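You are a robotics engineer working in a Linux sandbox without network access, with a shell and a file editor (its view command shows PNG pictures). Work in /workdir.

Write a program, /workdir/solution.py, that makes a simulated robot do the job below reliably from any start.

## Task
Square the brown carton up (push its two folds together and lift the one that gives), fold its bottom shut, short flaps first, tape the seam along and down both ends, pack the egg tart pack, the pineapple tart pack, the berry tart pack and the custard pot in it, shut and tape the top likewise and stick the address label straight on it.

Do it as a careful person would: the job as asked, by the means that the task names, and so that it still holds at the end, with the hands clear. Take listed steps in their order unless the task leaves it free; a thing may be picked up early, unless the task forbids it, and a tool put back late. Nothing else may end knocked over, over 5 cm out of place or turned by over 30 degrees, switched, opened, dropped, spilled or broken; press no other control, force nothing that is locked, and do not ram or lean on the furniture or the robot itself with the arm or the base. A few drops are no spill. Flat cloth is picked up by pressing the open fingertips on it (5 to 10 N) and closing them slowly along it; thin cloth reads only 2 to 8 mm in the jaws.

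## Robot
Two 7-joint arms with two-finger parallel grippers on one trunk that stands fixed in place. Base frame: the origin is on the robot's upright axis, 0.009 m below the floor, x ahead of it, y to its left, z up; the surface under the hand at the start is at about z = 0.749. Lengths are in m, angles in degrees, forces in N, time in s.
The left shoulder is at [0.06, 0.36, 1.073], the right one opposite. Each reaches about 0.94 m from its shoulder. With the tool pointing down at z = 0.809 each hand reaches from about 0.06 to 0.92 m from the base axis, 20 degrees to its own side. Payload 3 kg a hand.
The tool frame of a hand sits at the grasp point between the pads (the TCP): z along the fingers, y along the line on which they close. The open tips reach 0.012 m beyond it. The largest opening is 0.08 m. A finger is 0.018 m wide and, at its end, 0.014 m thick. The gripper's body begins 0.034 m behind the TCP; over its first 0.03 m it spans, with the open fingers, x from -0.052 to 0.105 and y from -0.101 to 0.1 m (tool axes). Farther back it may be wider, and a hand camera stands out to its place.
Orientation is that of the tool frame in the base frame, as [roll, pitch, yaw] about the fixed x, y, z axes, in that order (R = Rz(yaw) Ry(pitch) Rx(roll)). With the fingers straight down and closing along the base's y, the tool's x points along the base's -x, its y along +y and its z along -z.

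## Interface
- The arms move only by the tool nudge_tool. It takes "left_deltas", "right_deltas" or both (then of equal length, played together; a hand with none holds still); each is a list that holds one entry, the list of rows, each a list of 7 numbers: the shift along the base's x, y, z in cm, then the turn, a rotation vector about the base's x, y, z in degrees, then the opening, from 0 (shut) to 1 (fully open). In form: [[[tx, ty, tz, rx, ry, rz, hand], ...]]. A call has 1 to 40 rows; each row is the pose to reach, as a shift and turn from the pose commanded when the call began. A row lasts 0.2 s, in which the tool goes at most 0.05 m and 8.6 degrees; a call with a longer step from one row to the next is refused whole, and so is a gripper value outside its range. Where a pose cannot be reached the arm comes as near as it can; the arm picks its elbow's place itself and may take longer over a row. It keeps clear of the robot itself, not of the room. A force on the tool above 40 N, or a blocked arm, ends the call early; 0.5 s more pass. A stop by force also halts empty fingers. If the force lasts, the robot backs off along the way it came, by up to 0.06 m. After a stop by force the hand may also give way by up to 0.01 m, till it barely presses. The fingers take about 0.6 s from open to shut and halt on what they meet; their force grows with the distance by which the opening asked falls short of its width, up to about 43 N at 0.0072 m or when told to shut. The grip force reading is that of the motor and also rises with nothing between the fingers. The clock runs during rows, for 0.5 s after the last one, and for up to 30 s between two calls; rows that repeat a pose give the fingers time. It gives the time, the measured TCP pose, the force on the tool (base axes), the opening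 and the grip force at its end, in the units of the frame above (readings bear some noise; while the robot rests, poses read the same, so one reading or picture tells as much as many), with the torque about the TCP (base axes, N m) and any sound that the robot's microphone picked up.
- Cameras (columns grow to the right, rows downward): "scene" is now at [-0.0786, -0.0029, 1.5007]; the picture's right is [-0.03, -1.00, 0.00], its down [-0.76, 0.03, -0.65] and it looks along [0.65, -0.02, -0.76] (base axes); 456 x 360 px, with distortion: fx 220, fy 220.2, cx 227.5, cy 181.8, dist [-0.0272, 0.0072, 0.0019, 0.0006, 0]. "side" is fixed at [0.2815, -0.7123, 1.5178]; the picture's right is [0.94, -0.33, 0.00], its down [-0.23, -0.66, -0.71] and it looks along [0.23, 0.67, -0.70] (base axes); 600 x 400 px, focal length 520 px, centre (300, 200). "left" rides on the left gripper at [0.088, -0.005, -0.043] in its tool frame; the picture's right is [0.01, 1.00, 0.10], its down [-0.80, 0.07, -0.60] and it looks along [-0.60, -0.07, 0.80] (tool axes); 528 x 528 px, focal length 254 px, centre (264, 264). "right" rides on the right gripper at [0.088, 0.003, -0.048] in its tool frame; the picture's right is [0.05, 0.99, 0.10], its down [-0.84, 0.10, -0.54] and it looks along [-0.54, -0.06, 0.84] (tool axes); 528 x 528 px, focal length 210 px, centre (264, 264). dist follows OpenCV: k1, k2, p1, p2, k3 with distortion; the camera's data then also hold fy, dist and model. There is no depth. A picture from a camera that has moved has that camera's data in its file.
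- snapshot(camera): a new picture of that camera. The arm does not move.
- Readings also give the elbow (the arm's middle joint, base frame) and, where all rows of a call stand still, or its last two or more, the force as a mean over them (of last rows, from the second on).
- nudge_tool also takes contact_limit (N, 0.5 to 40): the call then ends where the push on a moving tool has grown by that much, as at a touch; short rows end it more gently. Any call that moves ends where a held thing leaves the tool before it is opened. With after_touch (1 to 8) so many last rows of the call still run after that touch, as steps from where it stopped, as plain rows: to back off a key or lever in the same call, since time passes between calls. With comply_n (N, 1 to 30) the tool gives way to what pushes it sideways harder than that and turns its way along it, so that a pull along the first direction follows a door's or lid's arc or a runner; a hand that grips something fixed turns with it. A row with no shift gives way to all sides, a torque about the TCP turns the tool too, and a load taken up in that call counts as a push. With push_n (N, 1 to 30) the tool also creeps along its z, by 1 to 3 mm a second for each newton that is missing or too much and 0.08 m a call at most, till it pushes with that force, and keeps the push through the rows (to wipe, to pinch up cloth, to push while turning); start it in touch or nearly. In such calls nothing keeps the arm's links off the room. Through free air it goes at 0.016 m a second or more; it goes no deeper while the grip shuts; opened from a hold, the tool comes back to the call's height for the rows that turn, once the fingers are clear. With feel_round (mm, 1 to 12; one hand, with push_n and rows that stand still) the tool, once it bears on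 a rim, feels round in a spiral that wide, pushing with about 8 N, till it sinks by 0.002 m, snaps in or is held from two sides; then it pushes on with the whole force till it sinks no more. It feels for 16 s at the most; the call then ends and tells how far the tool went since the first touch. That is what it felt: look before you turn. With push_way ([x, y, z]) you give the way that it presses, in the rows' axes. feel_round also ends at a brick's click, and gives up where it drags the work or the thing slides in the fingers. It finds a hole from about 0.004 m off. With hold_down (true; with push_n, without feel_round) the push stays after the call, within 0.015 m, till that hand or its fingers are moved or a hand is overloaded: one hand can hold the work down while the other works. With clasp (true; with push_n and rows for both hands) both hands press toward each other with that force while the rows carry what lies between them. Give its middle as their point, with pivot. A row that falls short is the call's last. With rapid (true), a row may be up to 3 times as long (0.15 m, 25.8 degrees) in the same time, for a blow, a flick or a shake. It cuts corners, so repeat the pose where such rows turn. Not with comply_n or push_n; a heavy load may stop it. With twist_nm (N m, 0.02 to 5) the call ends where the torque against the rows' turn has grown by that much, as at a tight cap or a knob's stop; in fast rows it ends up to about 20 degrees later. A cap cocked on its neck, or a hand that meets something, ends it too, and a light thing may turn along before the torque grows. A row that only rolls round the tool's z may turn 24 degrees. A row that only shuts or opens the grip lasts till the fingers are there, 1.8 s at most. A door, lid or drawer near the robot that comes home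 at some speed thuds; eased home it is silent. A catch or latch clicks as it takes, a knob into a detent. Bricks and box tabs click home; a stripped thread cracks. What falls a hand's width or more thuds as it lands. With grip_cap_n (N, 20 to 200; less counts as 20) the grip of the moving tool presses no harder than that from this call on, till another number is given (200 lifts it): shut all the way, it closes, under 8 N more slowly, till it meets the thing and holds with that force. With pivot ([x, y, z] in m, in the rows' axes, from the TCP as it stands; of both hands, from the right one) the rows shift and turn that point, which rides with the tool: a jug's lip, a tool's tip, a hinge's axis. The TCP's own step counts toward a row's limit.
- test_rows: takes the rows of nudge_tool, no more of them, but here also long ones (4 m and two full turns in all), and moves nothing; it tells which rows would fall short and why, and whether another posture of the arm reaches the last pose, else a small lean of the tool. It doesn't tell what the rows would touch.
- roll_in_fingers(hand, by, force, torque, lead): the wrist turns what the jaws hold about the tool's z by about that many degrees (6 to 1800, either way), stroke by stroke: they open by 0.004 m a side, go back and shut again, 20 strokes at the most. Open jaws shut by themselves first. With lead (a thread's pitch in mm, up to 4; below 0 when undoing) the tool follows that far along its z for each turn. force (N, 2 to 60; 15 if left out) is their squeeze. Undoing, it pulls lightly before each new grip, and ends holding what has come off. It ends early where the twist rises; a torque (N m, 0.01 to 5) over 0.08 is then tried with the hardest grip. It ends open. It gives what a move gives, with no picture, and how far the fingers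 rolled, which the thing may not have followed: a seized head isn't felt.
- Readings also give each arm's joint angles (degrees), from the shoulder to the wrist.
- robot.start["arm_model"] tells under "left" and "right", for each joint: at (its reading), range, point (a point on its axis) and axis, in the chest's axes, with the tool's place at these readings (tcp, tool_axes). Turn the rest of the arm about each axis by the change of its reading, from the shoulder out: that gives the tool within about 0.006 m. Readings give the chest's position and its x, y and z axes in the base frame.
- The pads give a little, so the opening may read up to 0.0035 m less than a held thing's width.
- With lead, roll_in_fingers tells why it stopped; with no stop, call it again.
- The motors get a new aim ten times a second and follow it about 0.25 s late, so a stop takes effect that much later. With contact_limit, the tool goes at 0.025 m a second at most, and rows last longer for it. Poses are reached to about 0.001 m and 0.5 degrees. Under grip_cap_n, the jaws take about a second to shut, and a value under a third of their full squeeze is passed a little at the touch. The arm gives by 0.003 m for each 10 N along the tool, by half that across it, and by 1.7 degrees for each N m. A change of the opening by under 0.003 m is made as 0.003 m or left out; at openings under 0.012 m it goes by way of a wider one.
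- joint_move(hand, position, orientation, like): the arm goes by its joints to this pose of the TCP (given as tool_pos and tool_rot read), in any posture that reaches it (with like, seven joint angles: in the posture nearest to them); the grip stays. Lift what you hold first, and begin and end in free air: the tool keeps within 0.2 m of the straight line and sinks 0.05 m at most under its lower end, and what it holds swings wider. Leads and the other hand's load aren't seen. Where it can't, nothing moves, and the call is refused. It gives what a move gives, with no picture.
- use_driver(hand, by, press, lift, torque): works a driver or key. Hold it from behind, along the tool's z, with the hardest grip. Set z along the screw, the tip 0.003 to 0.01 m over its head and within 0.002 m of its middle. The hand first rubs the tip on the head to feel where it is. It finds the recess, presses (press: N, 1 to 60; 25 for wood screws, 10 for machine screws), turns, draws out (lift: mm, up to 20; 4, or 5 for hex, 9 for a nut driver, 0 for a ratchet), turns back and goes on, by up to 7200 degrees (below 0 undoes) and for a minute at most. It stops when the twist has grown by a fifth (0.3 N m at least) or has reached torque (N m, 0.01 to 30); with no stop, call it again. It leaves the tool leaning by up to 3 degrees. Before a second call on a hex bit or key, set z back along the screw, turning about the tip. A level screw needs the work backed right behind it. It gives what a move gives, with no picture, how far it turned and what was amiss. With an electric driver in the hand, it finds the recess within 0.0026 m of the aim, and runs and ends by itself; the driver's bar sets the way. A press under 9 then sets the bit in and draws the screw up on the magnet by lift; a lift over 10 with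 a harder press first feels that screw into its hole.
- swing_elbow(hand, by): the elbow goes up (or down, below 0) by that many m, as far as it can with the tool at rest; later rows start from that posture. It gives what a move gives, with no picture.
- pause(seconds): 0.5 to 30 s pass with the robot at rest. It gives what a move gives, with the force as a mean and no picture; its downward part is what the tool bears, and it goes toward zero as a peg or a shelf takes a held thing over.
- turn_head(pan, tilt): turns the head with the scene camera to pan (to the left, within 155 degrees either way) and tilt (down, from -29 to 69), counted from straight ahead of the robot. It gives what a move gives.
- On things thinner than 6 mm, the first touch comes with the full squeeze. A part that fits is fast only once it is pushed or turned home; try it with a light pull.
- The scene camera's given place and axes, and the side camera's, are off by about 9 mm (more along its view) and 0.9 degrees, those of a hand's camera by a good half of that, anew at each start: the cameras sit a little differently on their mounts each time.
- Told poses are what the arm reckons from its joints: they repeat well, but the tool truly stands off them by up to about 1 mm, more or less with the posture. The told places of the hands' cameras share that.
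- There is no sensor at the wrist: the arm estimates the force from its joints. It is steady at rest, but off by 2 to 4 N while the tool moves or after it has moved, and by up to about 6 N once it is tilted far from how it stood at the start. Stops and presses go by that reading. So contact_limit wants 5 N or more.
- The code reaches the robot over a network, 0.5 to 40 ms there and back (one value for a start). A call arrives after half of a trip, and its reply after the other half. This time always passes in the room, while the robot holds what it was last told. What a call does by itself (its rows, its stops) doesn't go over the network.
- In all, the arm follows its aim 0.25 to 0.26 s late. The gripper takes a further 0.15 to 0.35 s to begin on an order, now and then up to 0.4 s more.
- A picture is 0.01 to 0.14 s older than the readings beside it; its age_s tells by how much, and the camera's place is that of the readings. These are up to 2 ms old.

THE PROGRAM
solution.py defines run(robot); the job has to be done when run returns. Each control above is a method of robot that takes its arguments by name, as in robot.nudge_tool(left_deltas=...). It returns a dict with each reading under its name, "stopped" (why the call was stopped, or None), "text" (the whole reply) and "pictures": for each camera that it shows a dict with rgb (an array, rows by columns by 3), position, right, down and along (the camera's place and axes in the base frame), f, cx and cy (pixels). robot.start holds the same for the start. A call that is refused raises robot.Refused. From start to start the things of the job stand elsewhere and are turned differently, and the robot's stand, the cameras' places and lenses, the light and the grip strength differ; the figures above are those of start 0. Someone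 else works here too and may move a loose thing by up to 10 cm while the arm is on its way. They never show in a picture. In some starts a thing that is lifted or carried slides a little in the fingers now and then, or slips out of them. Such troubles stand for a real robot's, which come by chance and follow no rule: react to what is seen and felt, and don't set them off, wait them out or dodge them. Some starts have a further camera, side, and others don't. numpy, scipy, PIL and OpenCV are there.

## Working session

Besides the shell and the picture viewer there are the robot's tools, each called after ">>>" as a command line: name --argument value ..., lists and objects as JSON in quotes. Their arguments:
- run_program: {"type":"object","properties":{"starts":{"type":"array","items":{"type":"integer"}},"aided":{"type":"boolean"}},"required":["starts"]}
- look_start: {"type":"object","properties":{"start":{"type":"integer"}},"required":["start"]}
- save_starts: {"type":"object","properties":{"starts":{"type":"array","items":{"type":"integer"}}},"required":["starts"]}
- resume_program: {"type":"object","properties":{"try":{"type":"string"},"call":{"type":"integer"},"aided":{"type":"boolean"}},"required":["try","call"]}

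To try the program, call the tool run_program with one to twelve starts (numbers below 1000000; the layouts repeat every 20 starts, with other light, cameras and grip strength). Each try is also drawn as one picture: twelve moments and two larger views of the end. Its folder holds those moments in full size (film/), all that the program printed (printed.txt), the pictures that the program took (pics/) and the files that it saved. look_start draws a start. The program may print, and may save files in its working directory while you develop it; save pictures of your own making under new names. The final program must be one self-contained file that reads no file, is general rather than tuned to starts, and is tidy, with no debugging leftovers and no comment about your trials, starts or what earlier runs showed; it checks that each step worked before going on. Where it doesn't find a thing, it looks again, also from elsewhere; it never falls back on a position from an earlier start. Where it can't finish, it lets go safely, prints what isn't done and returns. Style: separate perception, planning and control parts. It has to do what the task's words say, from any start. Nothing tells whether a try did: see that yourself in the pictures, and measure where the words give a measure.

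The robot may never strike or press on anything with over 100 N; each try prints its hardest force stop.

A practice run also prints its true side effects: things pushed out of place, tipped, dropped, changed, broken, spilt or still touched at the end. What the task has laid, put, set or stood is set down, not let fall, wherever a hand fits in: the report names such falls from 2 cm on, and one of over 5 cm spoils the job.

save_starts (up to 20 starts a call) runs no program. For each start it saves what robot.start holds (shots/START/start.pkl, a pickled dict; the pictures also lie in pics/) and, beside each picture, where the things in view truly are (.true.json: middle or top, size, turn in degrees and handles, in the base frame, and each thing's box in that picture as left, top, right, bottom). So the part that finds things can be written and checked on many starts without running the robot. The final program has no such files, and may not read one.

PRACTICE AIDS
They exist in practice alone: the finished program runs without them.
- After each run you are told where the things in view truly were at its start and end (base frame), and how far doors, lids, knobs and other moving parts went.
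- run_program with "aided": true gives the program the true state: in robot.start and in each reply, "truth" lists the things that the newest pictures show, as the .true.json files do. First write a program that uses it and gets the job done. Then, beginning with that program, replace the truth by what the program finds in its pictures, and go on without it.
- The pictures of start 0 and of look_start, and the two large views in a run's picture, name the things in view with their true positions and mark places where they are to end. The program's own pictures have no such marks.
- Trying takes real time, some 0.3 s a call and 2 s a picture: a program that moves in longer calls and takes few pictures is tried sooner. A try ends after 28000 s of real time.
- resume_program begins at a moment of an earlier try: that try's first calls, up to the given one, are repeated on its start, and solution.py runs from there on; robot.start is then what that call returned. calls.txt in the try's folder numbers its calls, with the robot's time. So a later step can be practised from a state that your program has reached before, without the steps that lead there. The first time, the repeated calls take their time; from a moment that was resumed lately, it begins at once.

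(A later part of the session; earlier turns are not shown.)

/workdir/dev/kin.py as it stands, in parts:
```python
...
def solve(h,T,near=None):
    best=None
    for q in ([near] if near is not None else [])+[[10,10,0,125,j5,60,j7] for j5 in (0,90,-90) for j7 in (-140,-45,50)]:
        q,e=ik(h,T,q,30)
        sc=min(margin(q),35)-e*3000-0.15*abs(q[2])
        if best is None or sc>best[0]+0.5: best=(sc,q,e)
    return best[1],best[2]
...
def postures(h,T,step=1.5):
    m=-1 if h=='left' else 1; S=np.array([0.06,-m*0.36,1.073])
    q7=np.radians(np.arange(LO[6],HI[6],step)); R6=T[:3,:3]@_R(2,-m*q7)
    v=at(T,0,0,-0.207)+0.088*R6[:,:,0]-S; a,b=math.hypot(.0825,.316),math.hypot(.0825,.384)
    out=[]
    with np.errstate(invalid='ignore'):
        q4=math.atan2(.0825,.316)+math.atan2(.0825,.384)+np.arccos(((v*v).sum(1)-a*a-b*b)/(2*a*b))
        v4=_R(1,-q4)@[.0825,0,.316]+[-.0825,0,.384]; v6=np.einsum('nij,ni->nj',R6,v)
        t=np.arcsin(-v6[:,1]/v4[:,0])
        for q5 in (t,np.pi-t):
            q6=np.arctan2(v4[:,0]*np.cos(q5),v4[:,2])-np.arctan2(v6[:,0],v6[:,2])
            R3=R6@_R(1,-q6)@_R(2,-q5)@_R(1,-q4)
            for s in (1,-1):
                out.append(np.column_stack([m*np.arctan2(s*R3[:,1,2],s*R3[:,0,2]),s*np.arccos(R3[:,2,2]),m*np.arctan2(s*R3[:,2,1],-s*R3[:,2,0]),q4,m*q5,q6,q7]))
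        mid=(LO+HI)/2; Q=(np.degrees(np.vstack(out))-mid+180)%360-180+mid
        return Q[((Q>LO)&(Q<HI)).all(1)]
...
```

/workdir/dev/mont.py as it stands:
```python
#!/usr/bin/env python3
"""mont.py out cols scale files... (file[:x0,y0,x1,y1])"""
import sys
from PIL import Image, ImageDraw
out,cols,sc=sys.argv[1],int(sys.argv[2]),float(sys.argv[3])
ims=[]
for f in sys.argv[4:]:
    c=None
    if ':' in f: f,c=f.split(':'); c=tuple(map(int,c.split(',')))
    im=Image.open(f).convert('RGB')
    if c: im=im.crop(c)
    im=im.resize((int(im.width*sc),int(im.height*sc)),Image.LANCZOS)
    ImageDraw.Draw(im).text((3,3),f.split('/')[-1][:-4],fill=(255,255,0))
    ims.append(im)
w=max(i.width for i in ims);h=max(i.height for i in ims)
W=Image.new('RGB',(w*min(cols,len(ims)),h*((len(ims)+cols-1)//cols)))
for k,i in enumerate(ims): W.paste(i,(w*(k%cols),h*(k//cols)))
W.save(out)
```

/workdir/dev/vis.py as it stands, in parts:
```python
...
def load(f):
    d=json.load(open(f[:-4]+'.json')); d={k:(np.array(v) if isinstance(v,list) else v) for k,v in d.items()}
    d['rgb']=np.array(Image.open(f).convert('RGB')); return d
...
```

>>> resume_program --try "043_start4" --call 180 --aided true

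```text
start 4: the program ran to its end; ended at 282 s after 8 calls; force stops 0; side effects: none; picture: runs/044_start4/film.png
truly, at the start (base frame, m): brown carton middle [0.45, 0.073, 0.744], turned -92.0 degrees; egg tart pack middle [0.281, 0.254, 0.759], turned 102.0 degrees; brown carton inside top [0.405, 0.074, 0.825], turned -92.0 degrees; pineapple tart pack middle [0.394, 0.292, 0.759], turned 51.0 degrees; berry tart pack middle [0.653, 0.063, 0.759], turned -141.0 degrees; custard pot middle [0.586, 0.25, 0.77], turned -138.0 degrees; address label middle [0.822, -0.248, 0.817], turned -107.0 degrees; brown carton back wall middle [0.445, -0.087, 0.753], turned to 178.0 degrees (shut 90.0, open 0.0); brown carton back top flap middle [0.536, -0.09, 0.753], turned to 0.0 degrees (shut 90.0, open 0.0); brown carton right wall middle [0.443, -0.127, 0.746], turned to 2.0 degrees (shut 90.0, open 0.0); brown carton back bottom flap middle [0.353, -0.084, 0.753], turned to 0.0 degrees (shut 90.0, open 0.0); brown carton right bottom flap middle [0.356, -0.124, 0.746], turned to -0.0 degrees (shut 90.0, open 0.0); brown carton front top flap middle [0.541, 0.07, 0.744], turned to 0.0 degrees (shut 90.0, open 0.0); brown carton left top flap middle [0.539, 0.11, 0.75], turned to 0.0 degrees (shut 90.0, open 0.0); brown carton left wall middle [0.451, 0.113, 0.75], turned to 2.0 degrees (shut 90.0, open 0.0); folded white t-shirt middle [0.446, 0.533, 0.791], turned -87.0 degrees
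truly, at the end (base frame, m): brown carton middle [0.465, -0.111, 0.873], turned -66.0 degrees; egg tart pack middle [0.281, 0.254, 0.759], turned 102.0 degrees; brown carton inside top [0.54, -0.078, 0.918], turned -66.0 degrees; pineapple tart pack middle [0.394, 0.292, 0.759], turned 51.0 degrees; berry tart pack middle [0.653, 0.063, 0.759], turned -141.0 degrees; custard pot middle [0.586, 0.25, 0.77], turned -138.0 degrees; address label middle [0.822, -0.248, 0.817], turned -107.0 degrees; brown carton right wall middle [0.59, -0.189, 0.873], turned to 89.6 degrees (shut 90.0, open 0.0); brown carton right bottom flap middle [0.574, -0.152, 0.92], turned to 90.9 degrees (shut 90.0, open 0.0); brown carton right top flap middle [0.59, -0.189, 0.786], turned to 0.0 degrees (shut 90.0, open 0.0); brown carton front bottom flap middle [0.503, -0.094, 0.924], turned to 90.3 degrees (shut 90.0, open 0.0); red tape gun middle [0.501, -0.313, 0.771], turned 2.0 degrees; brown carton back bottom flap middle [0.578, -0.062, 0.924], turned to 90.3 degrees (shut 90.0, open 0.0); brown carton back wall middle [0.615, -0.045, 0.873], turned to 90.4 degrees (shut 90.0, open 0.0); brown carton front top flap middle [0.466, -0.111, 0.782], turned to 0.5 degrees (shut 90.0, open 0.0); brown carton left bottom flap middle [0.507, -0.004, 0.92], turned to 90.7 degrees (shut 90.0, open 0.0)
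truly, parts that move: brown carton back wall turns from 90 (shut) to 0 (open) degrees: 178 at the start, 90.4 to 178 on the way, 90.4 at the end; brown carton back top flap turns from 90 (shut) to 0 (open) degrees: 0 at the start, 0 to 1.4 on the way, 0.9 at the end; brown carton right wall turns from 90 (shut) to 0 (open) degrees: 2 at the start, 2 to 89.6 on the way, 89.6 at the end; brown carton back bottom flap turns from 90 (shut) to 0 (open) degrees: 0 at the start, 0 to 90.4 on the way, 90.3 at the end; brown carton right bottom flap turns from 90 (shut) to 0 (open) degrees: -0 at the start, -0 to 91 on the way, 90.9 at the end; brown carton front top flap turns from 90 (shut) to 0 (open) degrees: 0 at the start, 0 to 0.5 on the way, 0.5 at the end; brown carton left top flap turns from 90 (shut) to 0 (open) degrees: 0 at the start, 0 to 0 on the way, -0 at the end; brown carton left wall turns from 90 (shut) to 0 (open) degrees: 2 at the start, 2 to 89.6 on the way, 89.6 at the end
```

```bash
cd /workdir && dev/show; d=$(dev/last); grep label $d/log.txt; python3 dev/mont.py v/a.png 3 1.6 $(for f in $d/pics/*right.png; do echo $f:120,120,400,400; done)
```

```text
 jp [ 0.4909 -0.2369 1.2327] [ 37. -44. -21. 148. -5. 32. -89.] [ 38. -44. -22. 148. -5. 33. -88.] 267.1
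 jp [ 0.4517 -0.3317 1.072 ] [ 59. -65. -53. 160. -69. 58. -131.] [ 58. -63. -52. 160. -67. 56. -132.] 269.3
 ! stopped stopped in row 6 (right hand): the force on the tool changed by as much as was asked; the commanded pose now lies on the row's line, as far along as the tool g
down t 274.1 FL [ 1.4 -2.1 1.3] FR [ 2.8 -2.1 -0.8] kbf=90.3 ktf=0.9 fbf=90.3 rbf=90.9 ([0.465, -0.111, 0.873], -66.0, 90)
up t 278.1 FL [0. 0.5 2.3] FR [ 1.9 -1.8 1.3] kbf=90.3 fbf=90.3 lbf=90.7 lw=89.6 rbf=90.9 ([0.465, -0.111, 0.873], -66.0, 90)
{'name': 'red tape gun', 'centre': [0.501, -0.313, 0.771], 'size': [0.307, 0.125, 0.058], 'yaw': 2.0, 'tilt': 0, 'foot_top_z': [0.742, 0.8], 'handles': [[0.408, -0.333, 0
 ! {'right hand out of reach, approached as far as the arm can': 'row 10 (row 10: joint 7 at its end (1 is at the shoulder); short by 0.005 m and 3.0 degrees)'}
 ! off right [-0.1679 -0.0514 0.043 ] 81.98272008275481 [100.6, -82.1, -83.5, 129.9, -82.2, 67.6, -208.5]
188 281.6 s nudge_toolTraceback (most recent call last):
  File "/workdir/dev/mont.py", line 10, in <module>
    im=Image.open(f).convert('RGB')
       ~~~~~~~~~~^^^
    fp = builtins.open(filename, "rb")
FileNotFoundError: [Errno 2] No such file or directory: '/workdir/runs/044_start4/pics/*right.png'
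```

View /workdir/v/a.png

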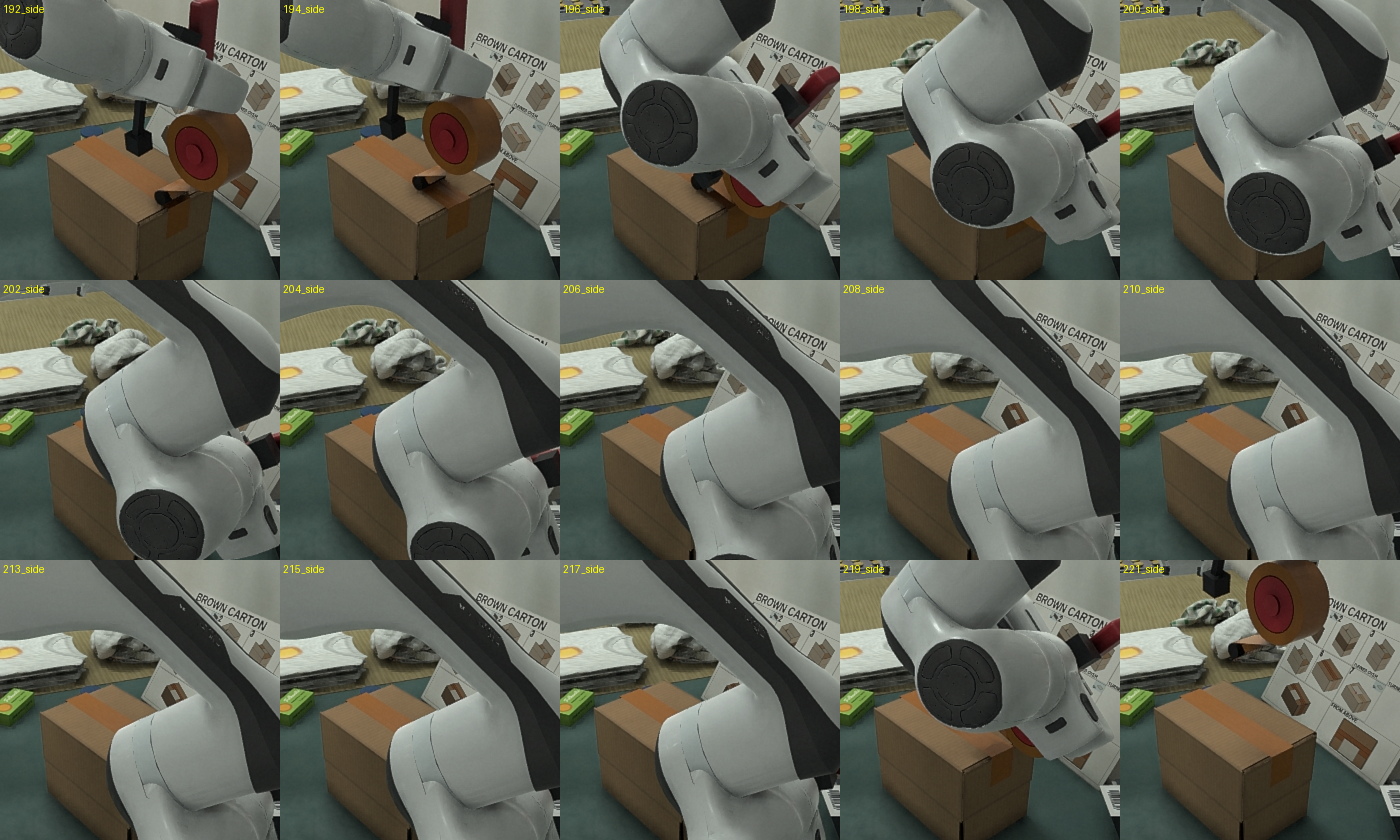

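```bash
cd /workdir && mkdir -p src && cat > src/a_geometry.py <<'E'
"""Erect, pack, tape and label a carton with two arms.

Parts: geometry, the models of the things, perception, planning, control, the steps of the job.
Lengths are in m, angles in degrees, forces in N; a pose is a 4 x 4 matrix in the base frame.
"""
import itertools
import math

import cv2
import numpy as np
from scipy import ndimage
from scipy.optimize import least_squares, minimize
from scipy.sparse.csgraph import dijkstra
from scipy.spatial.transform import Rotation


class Trouble(Exception):
    """A step did not work as it should."""


# ======================================================================================
# Geometry
# ======================================================================================

X, Y, Z = np.eye(3)
ORIGIN = np.zeros(3)
HANDS = ("left", "right")
OTHER = {"left": "right", "right": "left"}
inv, norm = np.linalg.inv, np.linalg.norm


def sin(angle):
    return np.sin(np.radians(angle))


def cos(angle):
    return np.cos(np.radians(angle))


def wrap(angle, period=360):
    return (angle + period / 2) % period - period / 2


def unit(vector):
    return np.asarray(vector, float) / norm(vector)


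def pose(place=ORIGIN, rotation=np.eye(3)):
    frame = np.eye(4)
    frame[:3, :3], frame[:3, 3] = rotation, place
    return frame


def shift(*way):
    return pose(way[0] if len(way) == 1 else way)


def turn(axis, angle, about=ORIGIN):
    rotation = cv2.Rodrigues(unit(axis) * math.radians(angle))[0]
    return pose(about - rotation @ about, rotation)


def flat(x, y, z, yaw):
    """A level frame."""
    return shift(x, y, z) @ turn(Z, yaw)


def aim(place, z_axis, x_hint):
    """The frame with this z axis whose x axis lies nearest to the hint."""
    z_axis = unit(z_axis)
    x_axis = unit(x_hint - z_axis * np.dot(x_hint, z_axis))
    return pose(place, np.column_stack([x_axis, np.cross(z_axis, x_axis), z_axis]))


def at(frame, *points):
    """Carry a point, or an array of points, out of a frame."""
    return np.asarray(points[0] if len(points) == 1 else points, float) @ frame[:3, :3].T + frame[:3, 3]


def yaw_of(frame):
    return math.degrees(math.atan2(frame[1, 0], frame[0, 0]))


def rotation_between(first, second):
    return Rotation.from_matrix(second[:3, :3] @ first[:3, :3].T).as_rotvec(degrees=True)


def apart(first, second):
    """Distance and angle between two poses."""
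    return norm(second[:3, 3] - first[:3, 3]), norm(rotation_between(first, second))


def blend(first, second, part):
    rotation = Rotation.from_rotvec(rotation_between(first, second) * part, degrees=True).as_matrix()
    return pose(first[:3, 3] * (1 - part) + second[:3, 3] * part, rotation @ first[:3, :3])


def subdivide(paths, length, angle):
    """Cut paths that run together ({hand: poses}) into steps; a shorter path waits at its end."""
    rows = {hand: [path[0]] for hand, path in paths.items()}
    for k in range(1, max(map(len, paths.values()))):
        legs = {hand: (rows[hand][-1], path[min(k, len(path) - 1)]) for hand, path in paths.items()}
        count = max(1, math.ceil((np.array([apart(*leg) for leg in legs.values()]) / (length, angle)).max() - 1e-6))
        for hand, leg in legs.items():
            rows[hand] += [blend(*leg, (i + 1) / count) for i in range(count)]
    return rows


class Block:
    """A box between two corners in a frame."""

    def __init__(self, frame, low, high):
        self.frame = frame @ shift((np.array(low) + high) / 2)
        self.half = abs(np.array(high) - low) / 2

    def distance(self, points):
        beyond = abs((points - self.frame[:3, 3]) @ self.frame[:3, :3]) - self.half
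        return norm(np.maximum(beyond, 0), axis=-1) + np.minimum(beyond.max(-1), 0)

    def corners(self):
        return at(self.frame, np.array(list(itertools.product((-1, 1), repeat=3))) * self.half)

    def balls(self, radius=0.02):
        """Balls (x, y, z, radius) that fill the box."""
        radius = min(radius, max(self.half.min(), 0.008))
        inner = np.maximum(self.half - radius, 0)
        grid = itertools.product(*(np.linspace(-h, h, math.ceil(h / 0.018) + 1) for h in inner))
        return np.array([[*at(self.frame, point), radius] for point in grid])


def carry_balls(frame, balls):
    return np.column_stack([at(frame, balls[:, :3]), balls[:, 3]])


E
cat > src/d_planning.py <<'E'
# ======================================================================================
# Planning: the arms' kinematics, clearance, postures and routes
# ======================================================================================

JOINT_LOW = np.array([-164, -99, -164, 6, -164, -33, -209.0])
JOINT_HIGH = np.array([164, 99, 164, 174, 164, 179, 119.0])
MIRROR = {"left": -1, "right": 1}
SHOULDER = {"left": np.array([0.06, 0.36, 1.073]), "right": np.array([0.06, -0.36, 1.073])}
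UPPER_ARM, FOREARM, ELBOW_OFFSET, WRIST_OFFSET, TOOL_LENGTH = 0.316, 0.384, 0.0825, 0.088, 0.207
LINKS = np.array([(0, 0, 0), (0, 0, 0), (0, 0, UPPER_ARM), (ELBOW_OFFSET, 0, 0), (-ELBOW_OFFSET, 0, FOREARM),
                  (0, 0, 0), (-WRIST_OFFSET, 0, 0)])
PARKED = np.array([-8, -38, 0, 135, 0, 83, -10.0])
TIP = 0.012            # the fingertips beyond the TCP
FINGER_HALF = 0.009    # half a finger's width, along the tool's x
FINGER_THICK = 0.014   # along the tool's y
NO_BALLS = np.zeros((0, 4))
PALM_BALLS = np.array([(0, y, z, 0.023) for y in (-0.08, -0.055, -0.028, 0, 0.028, 0.055, 0.08) for z in (-0.058, -0.088)]
                      + [(0.088, 0, -0.057, 0.021), (0.088, 0, -0.09, 0.018), (0.07, 0, -0.125, 0.03),
                         (-0.036, 0, -0.06, 0.017), (-0.036, 0, -0.09, 0.017), (0, 0.065, -0.125, 0.028),
                         (0, 0, -0.142, 0.048), (0, 0, -0.192, 0.05), (0, 0, -0.242, 0.05)])
ARM_RADII = np.array([0.065, 0.062, 0.062, 0.062, 0.06, 0.06, 0.055, 0.036, 0.036, 0.058, 0.055, 0.05])
ROBOT_BLOCKS = [Block(pose(), (-0.3, -0.5, 0), (0.2, 0.5, 0.75)), Block(pose(), (-0.22, -0.1, 0), (-0.02, 0.1, 1.6))]


def hand_balls(opening, load=NO_BALLS):
    """The hand and what it carries, as balls in the tool frame."""
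    side = (opening + FINGER_THICK) / 2
    fingers = [(0, s * (side + out), z, radius) for s in (-1, 1)
               for out, z, radius in ((0, 0.004, 0.008), (0, -0.008, 0.009), (0.004, -0.025, 0.012))]
    return np.vstack([fingers, PALM_BALLS, load])


def clearance(centres, radii, blocks):
    """The least distance between balls (..., n, 3) and blocks."""
    return np.min([(block.distance(centres) - radii).min(-1) for block in blocks], axis=0)


def path_clearance(poses, balls, blocks):
    """The same for balls that ride with the tool through some poses."""
    return clearance(np.array([at(frame, balls[:, :3]) for frame in poses]), balls[:, 3], blocks).min()


def spin(axis, angles):
    """Rotation matrices about a coordinate axis; angles in radians."""
    i, j = (axis + 1) % 3, (axis + 2) % 3
    matrices = np.zeros(angles.shape + (3, 3))
    matrices[..., axis, axis] = 1
    matrices[..., i, i] = matrices[..., j, j] = np.cos(angles)
    matrices[..., j, i], matrices[..., i, j] = np.sin(angles), -np.sin(angles)
    return matrices


def forward(hand, joints):
    """For postures (n, 7): the TCP, the tool's axes, and a point on and the axis of each joint."""
    angles, mirror = np.radians(joints), MIRROR[hand]
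    point, axes = np.tile(SHOULDER[hand], (len(joints), 1)), np.tile(np.eye(3), (len(joints), 1, 1))
    points, hinges = [], []
    for j, link in enumerate(LINKS):
        point = point + axes @ link
        points.append(point)
        hinges.append(axes[:, :, 1] if j % 2 else mirror * axes[:, :, 2])
        axes = axes @ (spin(1, angles[:, j]) if j % 2 else spin(2, mirror * angles[:, j]))
    return point + TOOL_LENGTH * axes[:, :, 2], axes, np.stack(points, 1), np.stack(hinges, 1)


def tool_pose(hand, joints):
    tcp, axes, _, _ = forward(hand, joints[None])
    return pose(tcp[0], axes[0])


def postures(hand, target, step=3.0):
    """All postures that reach a pose, one family member for each step of the last joint."""
    mirror = MIRROR[hand]
    q7 = np.radians(np.arange(JOINT_LOW[6], JOINT_HIGH[6], step))
    axes6 = target[:3, :3] @ spin(2, -mirror * q7)
    wrist = at(target, 0, 0, -TOOL_LENGTH) + WRIST_OFFSET * axes6[:, :, 0] - SHOULDER[hand]
    upper, fore = math.hypot(ELBOW_OFFSET, UPPER_ARM), math.hypot(ELBOW_OFFSET, FOREARM)
    found = []
    with np.errstate(invalid="ignore"):
        q4 = (math.atan2(ELBOW_OFFSET, UPPER_ARM) + math.atan2(ELBOW_OFFSET, FOREARM)
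              + np.arccos(((wrist ** 2).sum(1) - upper ** 2 - fore ** 2) / (2 * upper * fore)))
        wrist4 = spin(1, -q4) @ (LINKS[2] + LINKS[3]) + LINKS[4]
        wrist6 = np.einsum("nij,ni->nj", axes6, wrist)
        roll = np.arcsin(-wrist6[:, 1] / wrist4[:, 0])
        for q5, s in itertools.product((roll, np.pi - roll), (1, -1)):
            q6 = np.arctan2(wrist4[:, 0] * np.cos(q5), wrist4[:, 2]) - np.arctan2(wrist6[:, 0], wrist6[:, 2])
            axes3 = axes6 @ spin(1, -q6) @ spin(2, -q5) @ spin(1, -q4)
            q1, q3 = np.arctan2(s * axes3[:, 1, 2], s * axes3[:, 0, 2]), np.arctan2(s * axes3[:, 2, 1], -s * axes3[:, 2, 0])
            found.append(np.column_stack([mirror * q1, s * np.arccos(axes3[:, 2, 2]), mirror * q3, q4, mirror * q5, q6, q7]))
        middle = (JOINT_LOW + JOINT_HIGH) / 2
        joints = wrap(np.degrees(np.vstack(found)) - middle) + middle
        return joints[((joints > JOINT_LOW) & (joints < JOINT_HIGH)).all(1) & (abs(joints[:, 2]) < 110)]


def follow(hand, joints, poses):
    """How the arm follows poses from each of these postures (n, 7): (n, poses, 7), and its worst miss."""
    track, miss = [], np.zeros(len(joints))
    for target in poses:
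        for _ in range(3):
            tcp, axes, points, hinges = forward(hand, joints)
            error = np.hstack([target[:3, 3] - tcp, 0.15 * np.cross(axes.transpose(0, 2, 1), target[:3, :3].T).sum(1)])
            jacobian = np.concatenate([np.cross(hinges, tcp[:, None] - points), 0.3 * hinges], 2)
            gain = np.linalg.solve(jacobian.transpose(0, 2, 1) @ jacobian + 1e-4 * np.eye(6), error[..., None])
            joints = joints + np.degrees((jacobian @ gain)[..., 0])
        miss = np.maximum(miss, norm(error, axis=1))
        track.append(joints)
    return np.stack(track, 1), miss


def body_balls(hand, joints, tool_balls):
    """Centres (..., n, 3) and radii of the balls that stand for an arm and its hand."""
    tcp, axes, points, hinges = forward(hand, joints.reshape(-1, 7))
    shoulder, elbow, wrist = points[:, 0], points[:, 3], points[:, 4]
    upper, fore, elbow_axis, wrist_axis = MIRROR[hand] * hinges[:, 2], MIRROR[hand] * hinges[:, 4], hinges[:, 3], hinges[:, 5]
    arm = [shoulder + 0.12 * upper, shoulder + 0.22 * upper, elbow + 0.045 * elbow_axis, elbow - 0.045 * elbow_axis]
    arm += [wrist - back * fore - out * wrist_axis for back, out in
            ((0.3, 0), (0.23, 0), (0.18, 0.04), (0.12, 0.08), (0.07, 0.09), (0, 0.072), (0, 0.02), (0, 0))]
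    centres = np.concatenate([np.stack(arm, 1), tcp[:, None] + tool_balls[:, :3] @ axes.transpose(0, 2, 1)], 1)
    return centres.reshape(joints.shape[:-1] + (-1, 3)), np.concatenate([ARM_RADII, tool_balls[:, 3]])


def gap_between(first, second):
    """The least distance between two sets of body balls."""
    (a, a_radii), (b, b_radii) = first, second
    square = (a ** 2).sum(-1)[..., :, None] + (b ** 2).sum(-1)[..., None, :] - 2 * a @ np.swapaxes(b, -1, -2)
    return (np.sqrt(np.maximum(square, 0)) - a_radii[:, None] - b_radii).min((-1, -2))


def column_gap(centres, radii):
    """The least distance of forearm, hand and load from the columns that carry the shoulders."""
    centres, radii = centres[..., 6:, :], radii[6:]
    gaps = []
    for shoulder in SHOULDER.values():
        way = centres - shoulder
        way[..., 2] = np.maximum(way[..., 2], 0)
        gaps.append((norm(way, axis=-1) - radii - 0.11).min(-1))
    return np.minimum(*gaps)


def shortfall(value, wanted):
    """0 where a margin is as large as wanted, 1 where it is used up, and growing from there."""
    return np.maximum(1 - value / wanted, 0) ** 2


def rate_postures(hand, poses, now, tool_balls, blocks):
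    """Postures to start a stroke in, best first: their tracks and costs (under 1 is feasible)."""
    starts = postures(hand, poses[0])
    if len(starts) < 30:
        starts = postures(hand, poses[0], 0.7)
    if not len(starts):
        return np.zeros((0, len(poses), 7)), np.zeros(0)
    tracks, miss = follow(hand, starts, poses)
    margins = np.minimum(tracks - JOINT_LOW, JOINT_HIGH - tracks)
    margins[..., 3] = np.minimum(tracks[..., 3] - 35, 2 * (JOINT_HIGH[3] - tracks[..., 3]))
    centres, radii = body_balls(hand, tracks, tool_balls)
    links = clearance(centres[..., :len(ARM_RADII), :], ARM_RADII, blocks + ROBOT_BLOCKS).min(1)
    jerk = abs(np.diff(tracks, axis=1, prepend=tracks[:, :1])).max((1, 2))
    costs = (shortfall(margins.min((1, 2)) - 4, 22) + shortfall(links, 0.05) + miss * 500 + shortfall(45 - jerk, 25)
             + shortfall(column_gap(centres, radii).min(1), 0.05)
             + 0.001 * abs(tracks[..., 1:3]).max(1).sum(1) / 2 + 0.0003 * abs(starts - now).sum(1))
    order = np.argsort(costs)
    return tracks[order], costs[order]


def plan_stroke(paths, joints, tool_balls, blocks, alone=False):
    """The best postures to follow paths ({hand: poses}) from, and the cost. A hand with no path stays."""
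    rows = subdivide(paths, 0.04, 10)
    rated = {hand: rate_postures(hand, rows[hand], joints[hand], tool_balls[hand], blocks) for hand in paths}
    if not all(len(costs) for _, costs in rated.values()):
        return None, math.inf
    if alone:
        return {hand: rated[hand][0][0, 0] for hand in paths}, max(rated[hand][1][0] for hand in paths)
    options = {}
    for hand in HANDS:
        tracks, costs = rated.get(hand, (joints[hand][None, None], np.zeros(1)))
        count = max(1, int((costs < costs[0] + 0.7).sum()))
        picks = np.unique((np.linspace(0, 1, 16) ** 2 * (count - 1)).astype(int))
        options[hand] = [(tracks[i, 0], costs[i], body_balls(hand, tracks[i], tool_balls[hand])) for i in picks]
    best = None, math.inf
    for left, right in itertools.product(options["left"], options["right"]):
        cost = norm([left[1], right[1], shortfall(gap_between(left[2], right[2]).min() + 0.015, 0.08)])
        if cost < best[1]:
            best = {hand: start for hand, start in zip(HANDS, (left[0], right[0])) if hand in paths}, cost
    return best


def plan_route(hand, start, goal, tool_balls, other_arm, blocks):
    """Postures that lead from start to goal in straight joint moves clear of everything, or None."""
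    def room(joints):
        centres, radii = body_balls(hand, joints, tool_balls)
        return np.min([clearance(centres, radii, blocks + ROBOT_BLOCKS), column_gap(centres, radii),
                       gap_between((centres, radii), other_arm) - 0.01], axis=0)

    def free(joints):
        wanted = [np.minimum(0.035, left - 0.003 + 0.001 * abs(joints - end).max(1)) for end, left in zip(ends, room_at_ends)]
        return room(joints) >= np.minimum(*wanted)

    def leg_is_free(i, j):
        return free(np.linspace(nodes[i], nodes[j], int(abs(nodes[i] - nodes[j]).max() / 2.5) + 2)).all()

    ends = np.array([start, goal])
    room_at_ends, nodes = room(ends), ends
    if leg_is_free(0, 1):
        return [goal]
    raised = [follow(hand, end[None], [shift(0, 0, 0.04 * k) @ tool_pose(hand, end) for k in range(1, 7)])[0][0, 1::2]
              for end in ends]
    random = np.random.default_rng(0)
    mixes = random.dirichlet((1, 1, 0.7), 90) @ [start, goal, PARKED] + random.normal(0, 18, (90, 7))
    extra = np.clip(np.vstack(raised + [PARKED, mixes]), JOINT_LOW + 6, JOINT_HIGH - 6)
    nodes = np.vstack([ends, extra[free(extra) & (extra[:, 3] > 45)]])
    lengths = norm((nodes[:, None] - nodes) * (1, 1, 1, 1, 0.6, 0.6, 0.4), axis=2) + 20
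    checked = set()
    while True:
        total, previous = dijkstra(lengths, indices=1, return_predecessors=True)
        if math.isinf(total[0]):
            return None
        way = [0]
        while way[-1] != 1:
            way.append(previous[way[-1]])
        for i, j in zip(way, way[1:]):
            if (i, j) not in checked and not leg_is_free(i, j):
                lengths[i, j] = lengths[j, i] = 0
                break
            checked.add((i, j))
        else:
            return list(nodes[way[1:]])


def short_legs(hand, start, goal):
    """Split a straight joint move into legs on which the tool keeps close to a straight line."""
    tcp = forward(hand, np.linspace(start, goal, 11))[0]
    stray = norm(tcp - np.linspace(tcp[0], tcp[-1], 11), axis=1).max()
    if stray < 0.1 and tcp[:, 2].min() > min(tcp[0, 2], tcp[-1, 2]) - 0.02 and abs(goal - start).max() < 110:
        return [goal]
    middle = (start + goal) / 2
    return short_legs(hand, start, middle) + short_legs(hand, middle, goal)


E
cat > src/e_control.py <<'E'
# ======================================================================================
# Control
# ======================================================================================

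ROW_TIME, MOST_ROWS, WIDEST = 0.2, 40, 0.08


class Arms:
    """Both arms: poses in, robot calls out."""

    def __init__(self, robot, obstacles):
        self.robot, self.obstacles, self.reading = robot, obstacles, robot.start
        self.aim = {hand: self.pose(hand) for hand in HANDS}
        self.opening = {hand: min(self.width(hand), WIDEST) for hand in HANDS}
        self.load = {hand: NO_BALLS for hand in HANDS}
        self.sounds = []

    def pose(self, hand):
        rotation = Rotation.from_euler("xyz", self.reading[hand + "_tool_rot"], degrees=True)
        return pose(self.reading[hand + "_tool_pos"], rotation.as_matrix())

    def force(self, hand):
        return np.array(self.reading[hand + "_wrist_force"])

    def width(self, hand):
        return self.reading[hand + "_gripper_width"]

    def joints(self):
        return {hand: np.array(self.reading[hand + "_joint angles"]) for hand in HANDS}

    def balls(self):
        return {hand: hand_balls(self.width(hand), self.load[hand]) for hand in HANDS}

    def _call(self, control, **arguments):
        self.reading = getattr(self.robot, control)(**arguments)
        self.sounds += [sound for sound in self.reading.get("heard", "").split(", ") if sound]

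    def _play(self, rows, **options):
        """Send rows of poses ({hand: poses}). False if the robot stopped on the way."""
        for first in range(0, max(map(len, rows.values())), MOST_ROWS):
            part = {hand: poses[first:first + MOST_ROWS] for hand, poses in rows.items()}
            deltas = {hand + "_deltas": [[[*map(float, (row[:3, 3] - self.aim[hand][:3, 3]) * 100),
                                           *map(float, rotation_between(self.aim[hand], row)),
                                           float(np.clip(self.opening[hand] / WIDEST, 0, 1))] for row in poses]]
                      for hand, poses in part.items()}
            self._call("nudge_tool", **deltas, **options)
            if self.reading["stopped"] or any("out of reach" in key for key in self.reading):
                self.aim.update({hand: self.pose(hand) for hand in part})
                return False
            self.aim.update({hand: poses[-1] for hand, poses in part.items()})
        return True

    def try_move(self, paths, speed=0.2, turning=40, settle=0, **options):
        """Go through poses ({hand: pose or poses}) in straight lines. False if stopped on the way."""
        paths = {hand: [self.aim[hand], *np.reshape(path, (-1, 4, 4))] for hand, path in paths.items()}
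        rows = subdivide(paths, speed * ROW_TIME, turning * ROW_TIME)
        return self._play({hand: poses[1:] + poses[-1:] * settle for hand, poses in rows.items()}, **options)

    def move(self, paths, speed=0.2, **options):
        if not self.try_move(paths, speed, **options):
            raise Trouble("a move was cut short (%s)" % (self.reading["stopped"] or "out of reach"))

    def nudge(self, hand, way, speed=0.2, **options):
        self.move({hand: shift(way) @ self.aim[hand]}, speed, **options)

    def touch(self, hand, target, limit=6):
        """Go slowly toward a pose. True if something was met before it."""
        return not self.try_move({hand: target}, 0.025, contact_limit=limit)

    def grip(self, openings, **options):
        self.opening.update(openings)
        self._play({hand: [self.aim[hand]] * 2 for hand in openings}, **options)

    def wait(self, seconds):
        self._call("pause", seconds=seconds)

    def plan(self, paths, alone=False):
        return plan_stroke(paths, self.joints(), self.balls(), self.obstacles(), alone)

    def _routes(self, goals):
        """Routes for a list of (hand, posture), one arm after the other, or None."""
        joints, balls, routes = self.joints(), self.balls(), []
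        for hand, goal in goals:
            other_arm = body_balls(OTHER[hand], joints[OTHER[hand]], balls[OTHER[hand]])
            route = plan_route(hand, joints[hand], goal, balls[hand], other_arm, self.obstacles())
            if route is None:
                return None
            routes.append((hand, route))
            joints[hand] = goal
        return routes

    def travel(self, goals):
        """Bring arms to postures ({hand: joints}) through free air."""
        orders = list(itertools.permutations(goals.items()))
        if len(goals) == 2:
            orders += [((order[1][0], PARKED), *order) for order in orders]
        routes = next(filter(None, map(self._routes, orders)), None)
        if routes is None:
            raise Trouble("no free way for the arm")
        for hand, route in routes:
            for via in route:
                for leg in short_legs(hand, self.joints()[hand], via):
                    if abs(leg - self.joints()[hand]).max() > 2:
                        self._joint_move(hand, leg)

    def _joint_move(self, hand, joints):
        target = tool_pose(hand, joints)
        angles = Rotation.from_matrix(target[:3, :3]).as_euler("xyz", degrees=True)
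        try:
            self._call("joint_move", hand=hand, position=target[:3, 3].tolist(), orientation=angles.tolist(),
                       like=joints.tolist())
        except self.robot.Refused as refusal:
            raise Trouble("the arm refused a move (%s)" % refusal) from None
        self.aim[hand] = self.pose(hand) if self.reading["stopped"] else target
        if self.reading["stopped"]:
            raise Trouble("the arm was stopped (%s)" % self.reading["stopped"])

    def reach(self, paths):
        """Go to the first poses of paths, in postures from which the rest can be followed."""
        goals, cost = self.plan(paths)
        if cost > 0.6 and len(paths) == 1:
            self.park(*set(HANDS) - set(paths))
            goals, cost = self.plan(paths)
        if cost > 2:
            raise Trouble("the work is out of the arms' reach")
        self.travel(goals)

    def park(self, *hands):
        self.travel({hand: PARKED for hand in hands or HANDS})


E
cat > dev/n.py <<'E'
"""dev layer on top of src: truth-based world"""
import glob, builtins, time, os, pickle
for _f in sorted(glob.glob('/workdir/src/*.py')): exec(compile(open(_f).read(),_f,'exec'))
np.set_printoptions(precision=4,suppress=True,linewidth=160)
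def print(*a):
    with open('log.txt','a') as f: builtins.print(*a,file=f)
class Dev(Arms):
    def __init__(s,robot,zt=0.7422):
        s.T={}; s.zt=zt; s.extra=[]; s.t0=time.time()
        for t in robot.start.get('truth',[]): s.T[t['name']]=t
        Arms.__init__(s,robot,s.blocks)
        for h in HANDS:
            if s.reading[h+'_grip_force']>8: s.opening[h]=0
    def blocks(s):
        B=[Block(pose(),(0.2,-1,0),(1.2,1,s.zt+0.0))]+s.extra
        for n,t in s.T.items():
            if 'foot_top_z' in t and 'size' in t and 'brown' not in n and t['foot_top_z'][0]<s.zt+.02:
                h=np.array(t['size'])/2; B.append(Block(flat(*t['centre'][:2],0,t.get('yaw',0)),(-h[0],-h[1],s.zt),(h[0],h[1],t['foot_top_z'][1])))
        return B
    def _call(s,control,**a):
        Arms._call(s,control,**a)
        extra={k[:30]:v for k,v in s.reading.items() if not k.startswith(('left_','right_','chest','head','time','text','truth','pict')) and 'joints allow' not in k and v}
        if extra: print('   !',extra)
    def plan(s,paths,alone=False):
        t=time.time(); g,c=Arms.plan(s,paths,alone); print('   plan %.2f'%c,g and {h[0]:q.round().astype(int).tolist() for h,q in g.items()},'%.1fs'%(time.time()-t)); return g,c
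    def snap(s,*cams):
        s.seen={}; out=[]
        for c in cams or ('side',):
            r=s.robot.snapshot(camera=c); out.append(r['pictures'][c])
            for t in r.get('truth',[]): s.T[t['name']]=t; s.seen[t['name']]=t
        return out
    def say(s,tag,*cams):
        if cams: s.snap(*cams); T=s.seen
        else:
            T={t['name']:t for t in s.reading.get('truth',[])}; s.T.update(T)
        a=' '.join(''.join(w[0] if w!='back' else 'k' for w in n.split()[2:])+'=%g'%t['now'] for n,t in sorted(T.items()) if abs(t.get('now',0))>1.5 and abs(t.get('now',0)-90)>1.5)
        c=T.get('brown carton')
        print(tag,'t',s.reading['time_s'],'(%d)'%(time.time()-s.t0),'FL',s.force('left'),'FR',s.force('right'),a,(c['centre'],c.get('yaw'),c.get('tilt')) if c else '')
    def box(s,cams=('side','scene')):
        """frame at the middle of the tube: x=u, y=v(top), z=front->back"""
        s.snap(*cams); T=s.seen
        g=lambda n: np.array(T[n]['centre']) if n in T else None
        f,k,l,r=[g('brown carton'+n) for n in ('',' back wall',' left wall',' right wall')]
        c=(l+r)/2 if l is not None and r is not None else (f+k)/2
        u=unit(r-c if r is not None else c-l); w=k-c if k is not None else c-f
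        w=unit(w-u*(w@u)); return pose(c,np.column_stack([u,np.cross(w,u),w]))
def look(target,direction,dist,up=Z):
    Rc=aim(np.array([0.088,0,-0.045]),[-0.57,-0.06,0.82],np.array([-0.82,0.08,-0.57]))
    return aim(np.array(target)-unit(direction)*dist,direction,-up)@inv(Rc)
E
cat > solution.py <<'E'
import sys; sys.path.insert(0,'/workdir/dev')
from n import *
def run(robot):
    b=Dev(robot); b.extra=[Block(flat(.54,-.078,b.zt,-66),(-.124,-.084,0),(.124,.084,.186))]
    b.park(); b.say('parked','side','scene')
    c=np.array([0.822,-0.248,0.817]); a=np.array([cos(-17),sin(-17),0]); n=np.cross(Z,a)
    for d,dist in ((a*.3-Z,.2),(a-.8*Z,.2),(n+.3*a-.8*Z,.2)):
        b.reach({'right':[look(c-.03*a,d,dist)]}); b.say('look','right')
    for k,t in b.T.items():
        if 'label' in k: print(t)
    b.park()
E
tail -4 runs/044_start4/calls.txt
```

```text
185 275.5 s nudge_tool
186 278.1 s nudge_tool
187 278.2 s snapshot
188 281.6 s nudge_tool
```

>>> resume_program --try "044_start4" --call 187 --aided true

```text
start 4: the program crashed; ended at 292 s after 9 calls; force stops 0; side effects: order carton right is still touched; picture: runs/045_start4/film.png
truly, at the start (base frame, m): brown carton middle [0.45, 0.073, 0.744], turned -92.0 degrees; egg tart pack middle [0.281, 0.254, 0.759], turned 102.0 degrees; brown carton inside top [0.405, 0.074, 0.825], turned -92.0 degrees; pineapple tart pack middle [0.394, 0.292, 0.759], turned 51.0 degrees; berry tart pack middle [0.653, 0.063, 0.759], turned -141.0 degrees; custard pot middle [0.586, 0.25, 0.77], turned -138.0 degrees; address label middle [0.822, -0.248, 0.817], turned -107.0 degrees; brown carton back wall middle [0.445, -0.087, 0.753], turned to 178.0 degrees (shut 90.0, open 0.0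); brown carton back top flap middle [0.536, -0.09, 0.753], turned to 0.0 degrees (shut 90.0, open 0.0); brown carton right wall middle [0.443, -0.127, 0.746], turned to 2.0 degrees (shut 90.0, open 0.0); brown carton back bottom flap middle [0.353, -0.084, 0.753], turned to 0.0 degrees (shut 90.0, open 0.0); brown carton right bottom flap middle [0.356, -0.124, 0.746], turned to -0.0 degrees (shut 90.0, open 0.0); brown carton front top flap middle [0.541, 0.07, 0.744], turned to 0.0 degrees (shut 90.0, open 0.0); brown carton left top flap middle [0.539, 0.11, 0.75], turned to 0.0 degrees (shut 90.0, open 0.0); brown carton left wall middle [0.451, 0.113, 0.75], turned to 2.0 degrees (shut 90.0, open 0.0); folded white t-shirt middle [0.446, 0.533, 0.791], turned -87.0 degrees
truly, at the end (base frame, m): brown carton middle [0.464, -0.11, 0.873], turned -66.0 degrees; egg tart pack middle [0.281, 0.254, 0.759], turned 102.0 degrees; brown carton inside top [0.538, -0.076, 0.918], turned -66.0 degrees; pineapple tart pack middle [0.394, 0.292, 0.759], turned 51.0 degrees; berry tart pack middle [0.653, 0.063, 0.759], turned -141.0 degrees; custard pot middle [0.586, 0.25, 0.77], turned -138.0 degrees; address label middle [0.822, -0.248, 0.817], turned -107.0 degrees; brown carton right wall middle [0.589, -0.188, 0.873], turned to 89.6 degrees (shut 90.0, open 0.0); brown carton right bottom flap middle [0.572, -0.151, 0.92], turned to 90.9 degrees (shut 90.0, open 0.0); brown carton right top flap middle [0.588, -0.188, 0.786], turned to 0.0 degrees (shut 90.0, open 0.0); label feeder middle [0.847, -0.256, 0.779], turned -107.0 degrees; brown carton back wall middle [0.614, -0.044, 0.873], turned to 90.4 degrees (shut 90.0, open 0.0); brown carton back bottom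 flap middle [0.577, -0.06, 0.924], turned to 90.3 degrees (shut 90.0, open 0.0); brown carton back top flap middle [0.613, -0.044, 0.782], turned to 0.6 degrees (shut 90.0, open 0.0); brown carton front bottom flap middle [0.501, -0.093, 0.924], turned to 90.3 degrees (shut 90.0, open 0.0); red tape gun middle [0.501, -0.313, 0.771], turned 2.0 degrees
truly, parts that move: brown carton back wall turns from 90 (shut) to 0 (open) degrees: 178 at the start, 90.4 to 178 on the way, 90.4 at the end; brown carton back top flap turns from 90 (shut) to 0 (open) degrees: 0 at the start, 0 to 0.9 on the way, 0.6 at the end; brown carton right wall turns from 90 (shut) to 0 (open) degrees: 2 at the start, 2 to 89.6 on the way, 89.6 at the end; brown carton back bottom flap turns from 90 (shut) to 0 (open) degrees: 0 at the start, 0 to 90.3 on the way, 90.3 at the end; brown carton right bottom flap turns from 90 (shut) to 0 (open) degrees: -0 at the start, -0 to 90.9 on the way, 90.9 at the end; brown carton front top flap turns from 90 (shut) to 0 (open) degrees: 0 at the start, 0 to 0.5 on the way, 0.5 at the end; brown carton left top flap turns from 90 (shut) to 0 (open) degrees: 0 at the start, 0 to 0 on the way, 0 at the end; brown carton left wall turns from 90 (shut) to 0 (open) degrees: 2 at the start, 2 to 89.6 on the way, 89.6 at the end
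Traceback (most recent call last):
  File "solution.py", line 8, in run
    b.reach({'right':[look(c-.03*a,d,dist)]}); b.say('look','right')
    ~~~~~~~^^^^^^^^^^^^^^^^^^^^^^^^^^^^^^^^^^
  File "/workdir/src/e_control.py", line 125, in reach
    raise Trouble("the work is out of the arms' reach")
n.Trouble: the work is out of the arms' reach
```

```bash
cd /workdir && dev/show; d=$(dev/last); grep label $d/log.txt; rm -f v/a.png; python3 dev/mont.py v/a.png 3 1.6 $(for f in $d/pics/*right.png; do echo $f:120,120,400,400; done)
```

```text
parked t 287.9 (8) FL [-0.6 -1.1 -0.2] FR [ 1. -1.1 -0.8] ([0.465, -0.111, 0.873], -66.0, 90)
 plan 0.12 {'r': [-1, 27, 17, 114, -102, 35, -59]} 0.0s
look t 291.8 (12) FL [-0.3 0.5 1.1] FR [ 1.8 -1.7 3.3] ([0.464, -0.11, 0.873], -66.0, 90)
 plan 2.48 {'r': [34, 37, -9, 121, -126, 68, -13]} 0.0s
 plan 2.48 {'r': [34, 37, -9, 121, -126, 68, -13]} 0.0s
196 291.8 s snapshot
```

View /workdir/v/a.png

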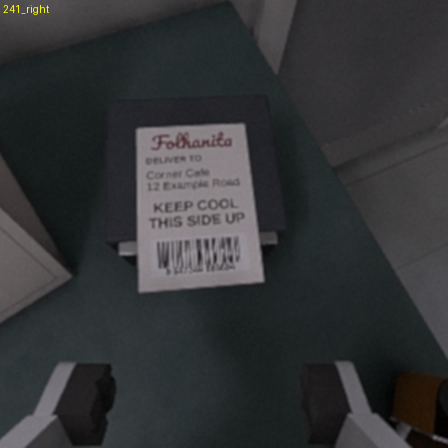

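```bash
cd /workdir && python3 - <<'E'
s=open('src/d_planning.py').read()
s=s.replace(""", (0, 0.065, -0.125, 0.028),
                         (0, 0, -0.142, 0.048), (0, 0, -0.192, 0.05), (0, 0, -0.242, 0.05)])""",", (0, 0.065, -0.125, 0.028)])")
s=s.replace("0.058, 0.055, 0.05])","0.058, 0.055, 0.05, 0.05, 0.05, 0.048])")
s=s.replace("(0, 0.02), (0, 0))]\n","(0, 0.02), (0, 0))]\n    arm += [tcp - back * axes[:, :, 2] for back in (0.242, 0.192, 0.142)]\n")
open('src/d_planning.py','w').write(s)
E
cat > solution.py <<'E'
import sys; sys.path.insert(0,'/workdir/dev')
from n import *
def run(robot):
    b=Dev(robot); b.extra=[Block(flat(.54,-.078,b.zt,-66),(-.124,-.084,0),(.124,.084,.186))]
    b.snap('side','scene')
    def lab(tag,*c): b.say(tag,*c); print('     ',b.width('right'),{k:v for k,v in b.seen.get('address label',{}).items() if k not in('name','box')})
    c=np.array([0.822,-0.248,0.817]); a=np.array([cos(-17),sin(-17),0]); e=28
    d=np.array([cos(15),sin(15),0]); z=d*cos(e)-Z*sin(e); p=c-a*(.057-.016)
    H=aim(p,z,-np.cross(Z,d))@shift(0,0,-TIP)
    b.grip({'right':.03})
    b.reach({'right':[shift(-.04*d+.12*Z)@H,shift(-.04*d)@H,H,shift(-.05*a+.2*Z)@H]})
    b.move({'right':shift(-.04*d)@H},.1); lab('pre','right')
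    b.move({'right':H},.04); lab('at','right')
    b.grip({'right':0}); lab('shut','right','side')
    b.nudge('right',-.01*a+.005*Z,.02); lab('p1','right')
    b.nudge('right',-.02*a+.01*Z,.02); lab('p2','right')
    b.nudge('right',-.02*a+.03*Z,.03); lab('p3','right','side')
    b.nudge('right',.15*Z,.1); lab('up','right','side')
E
cat runs/045_start4/calls.txt | tail -9
```

```text
188 280.5 s joint_move
189 282.8 s joint_move
190 285.0 s joint_move
191 287.9 s joint_move
192 287.9 s snapshot
193 287.9 s snapshot
194 289.9 s joint_move
195 291.8 s joint_move
196 291.8 s snapshot
```

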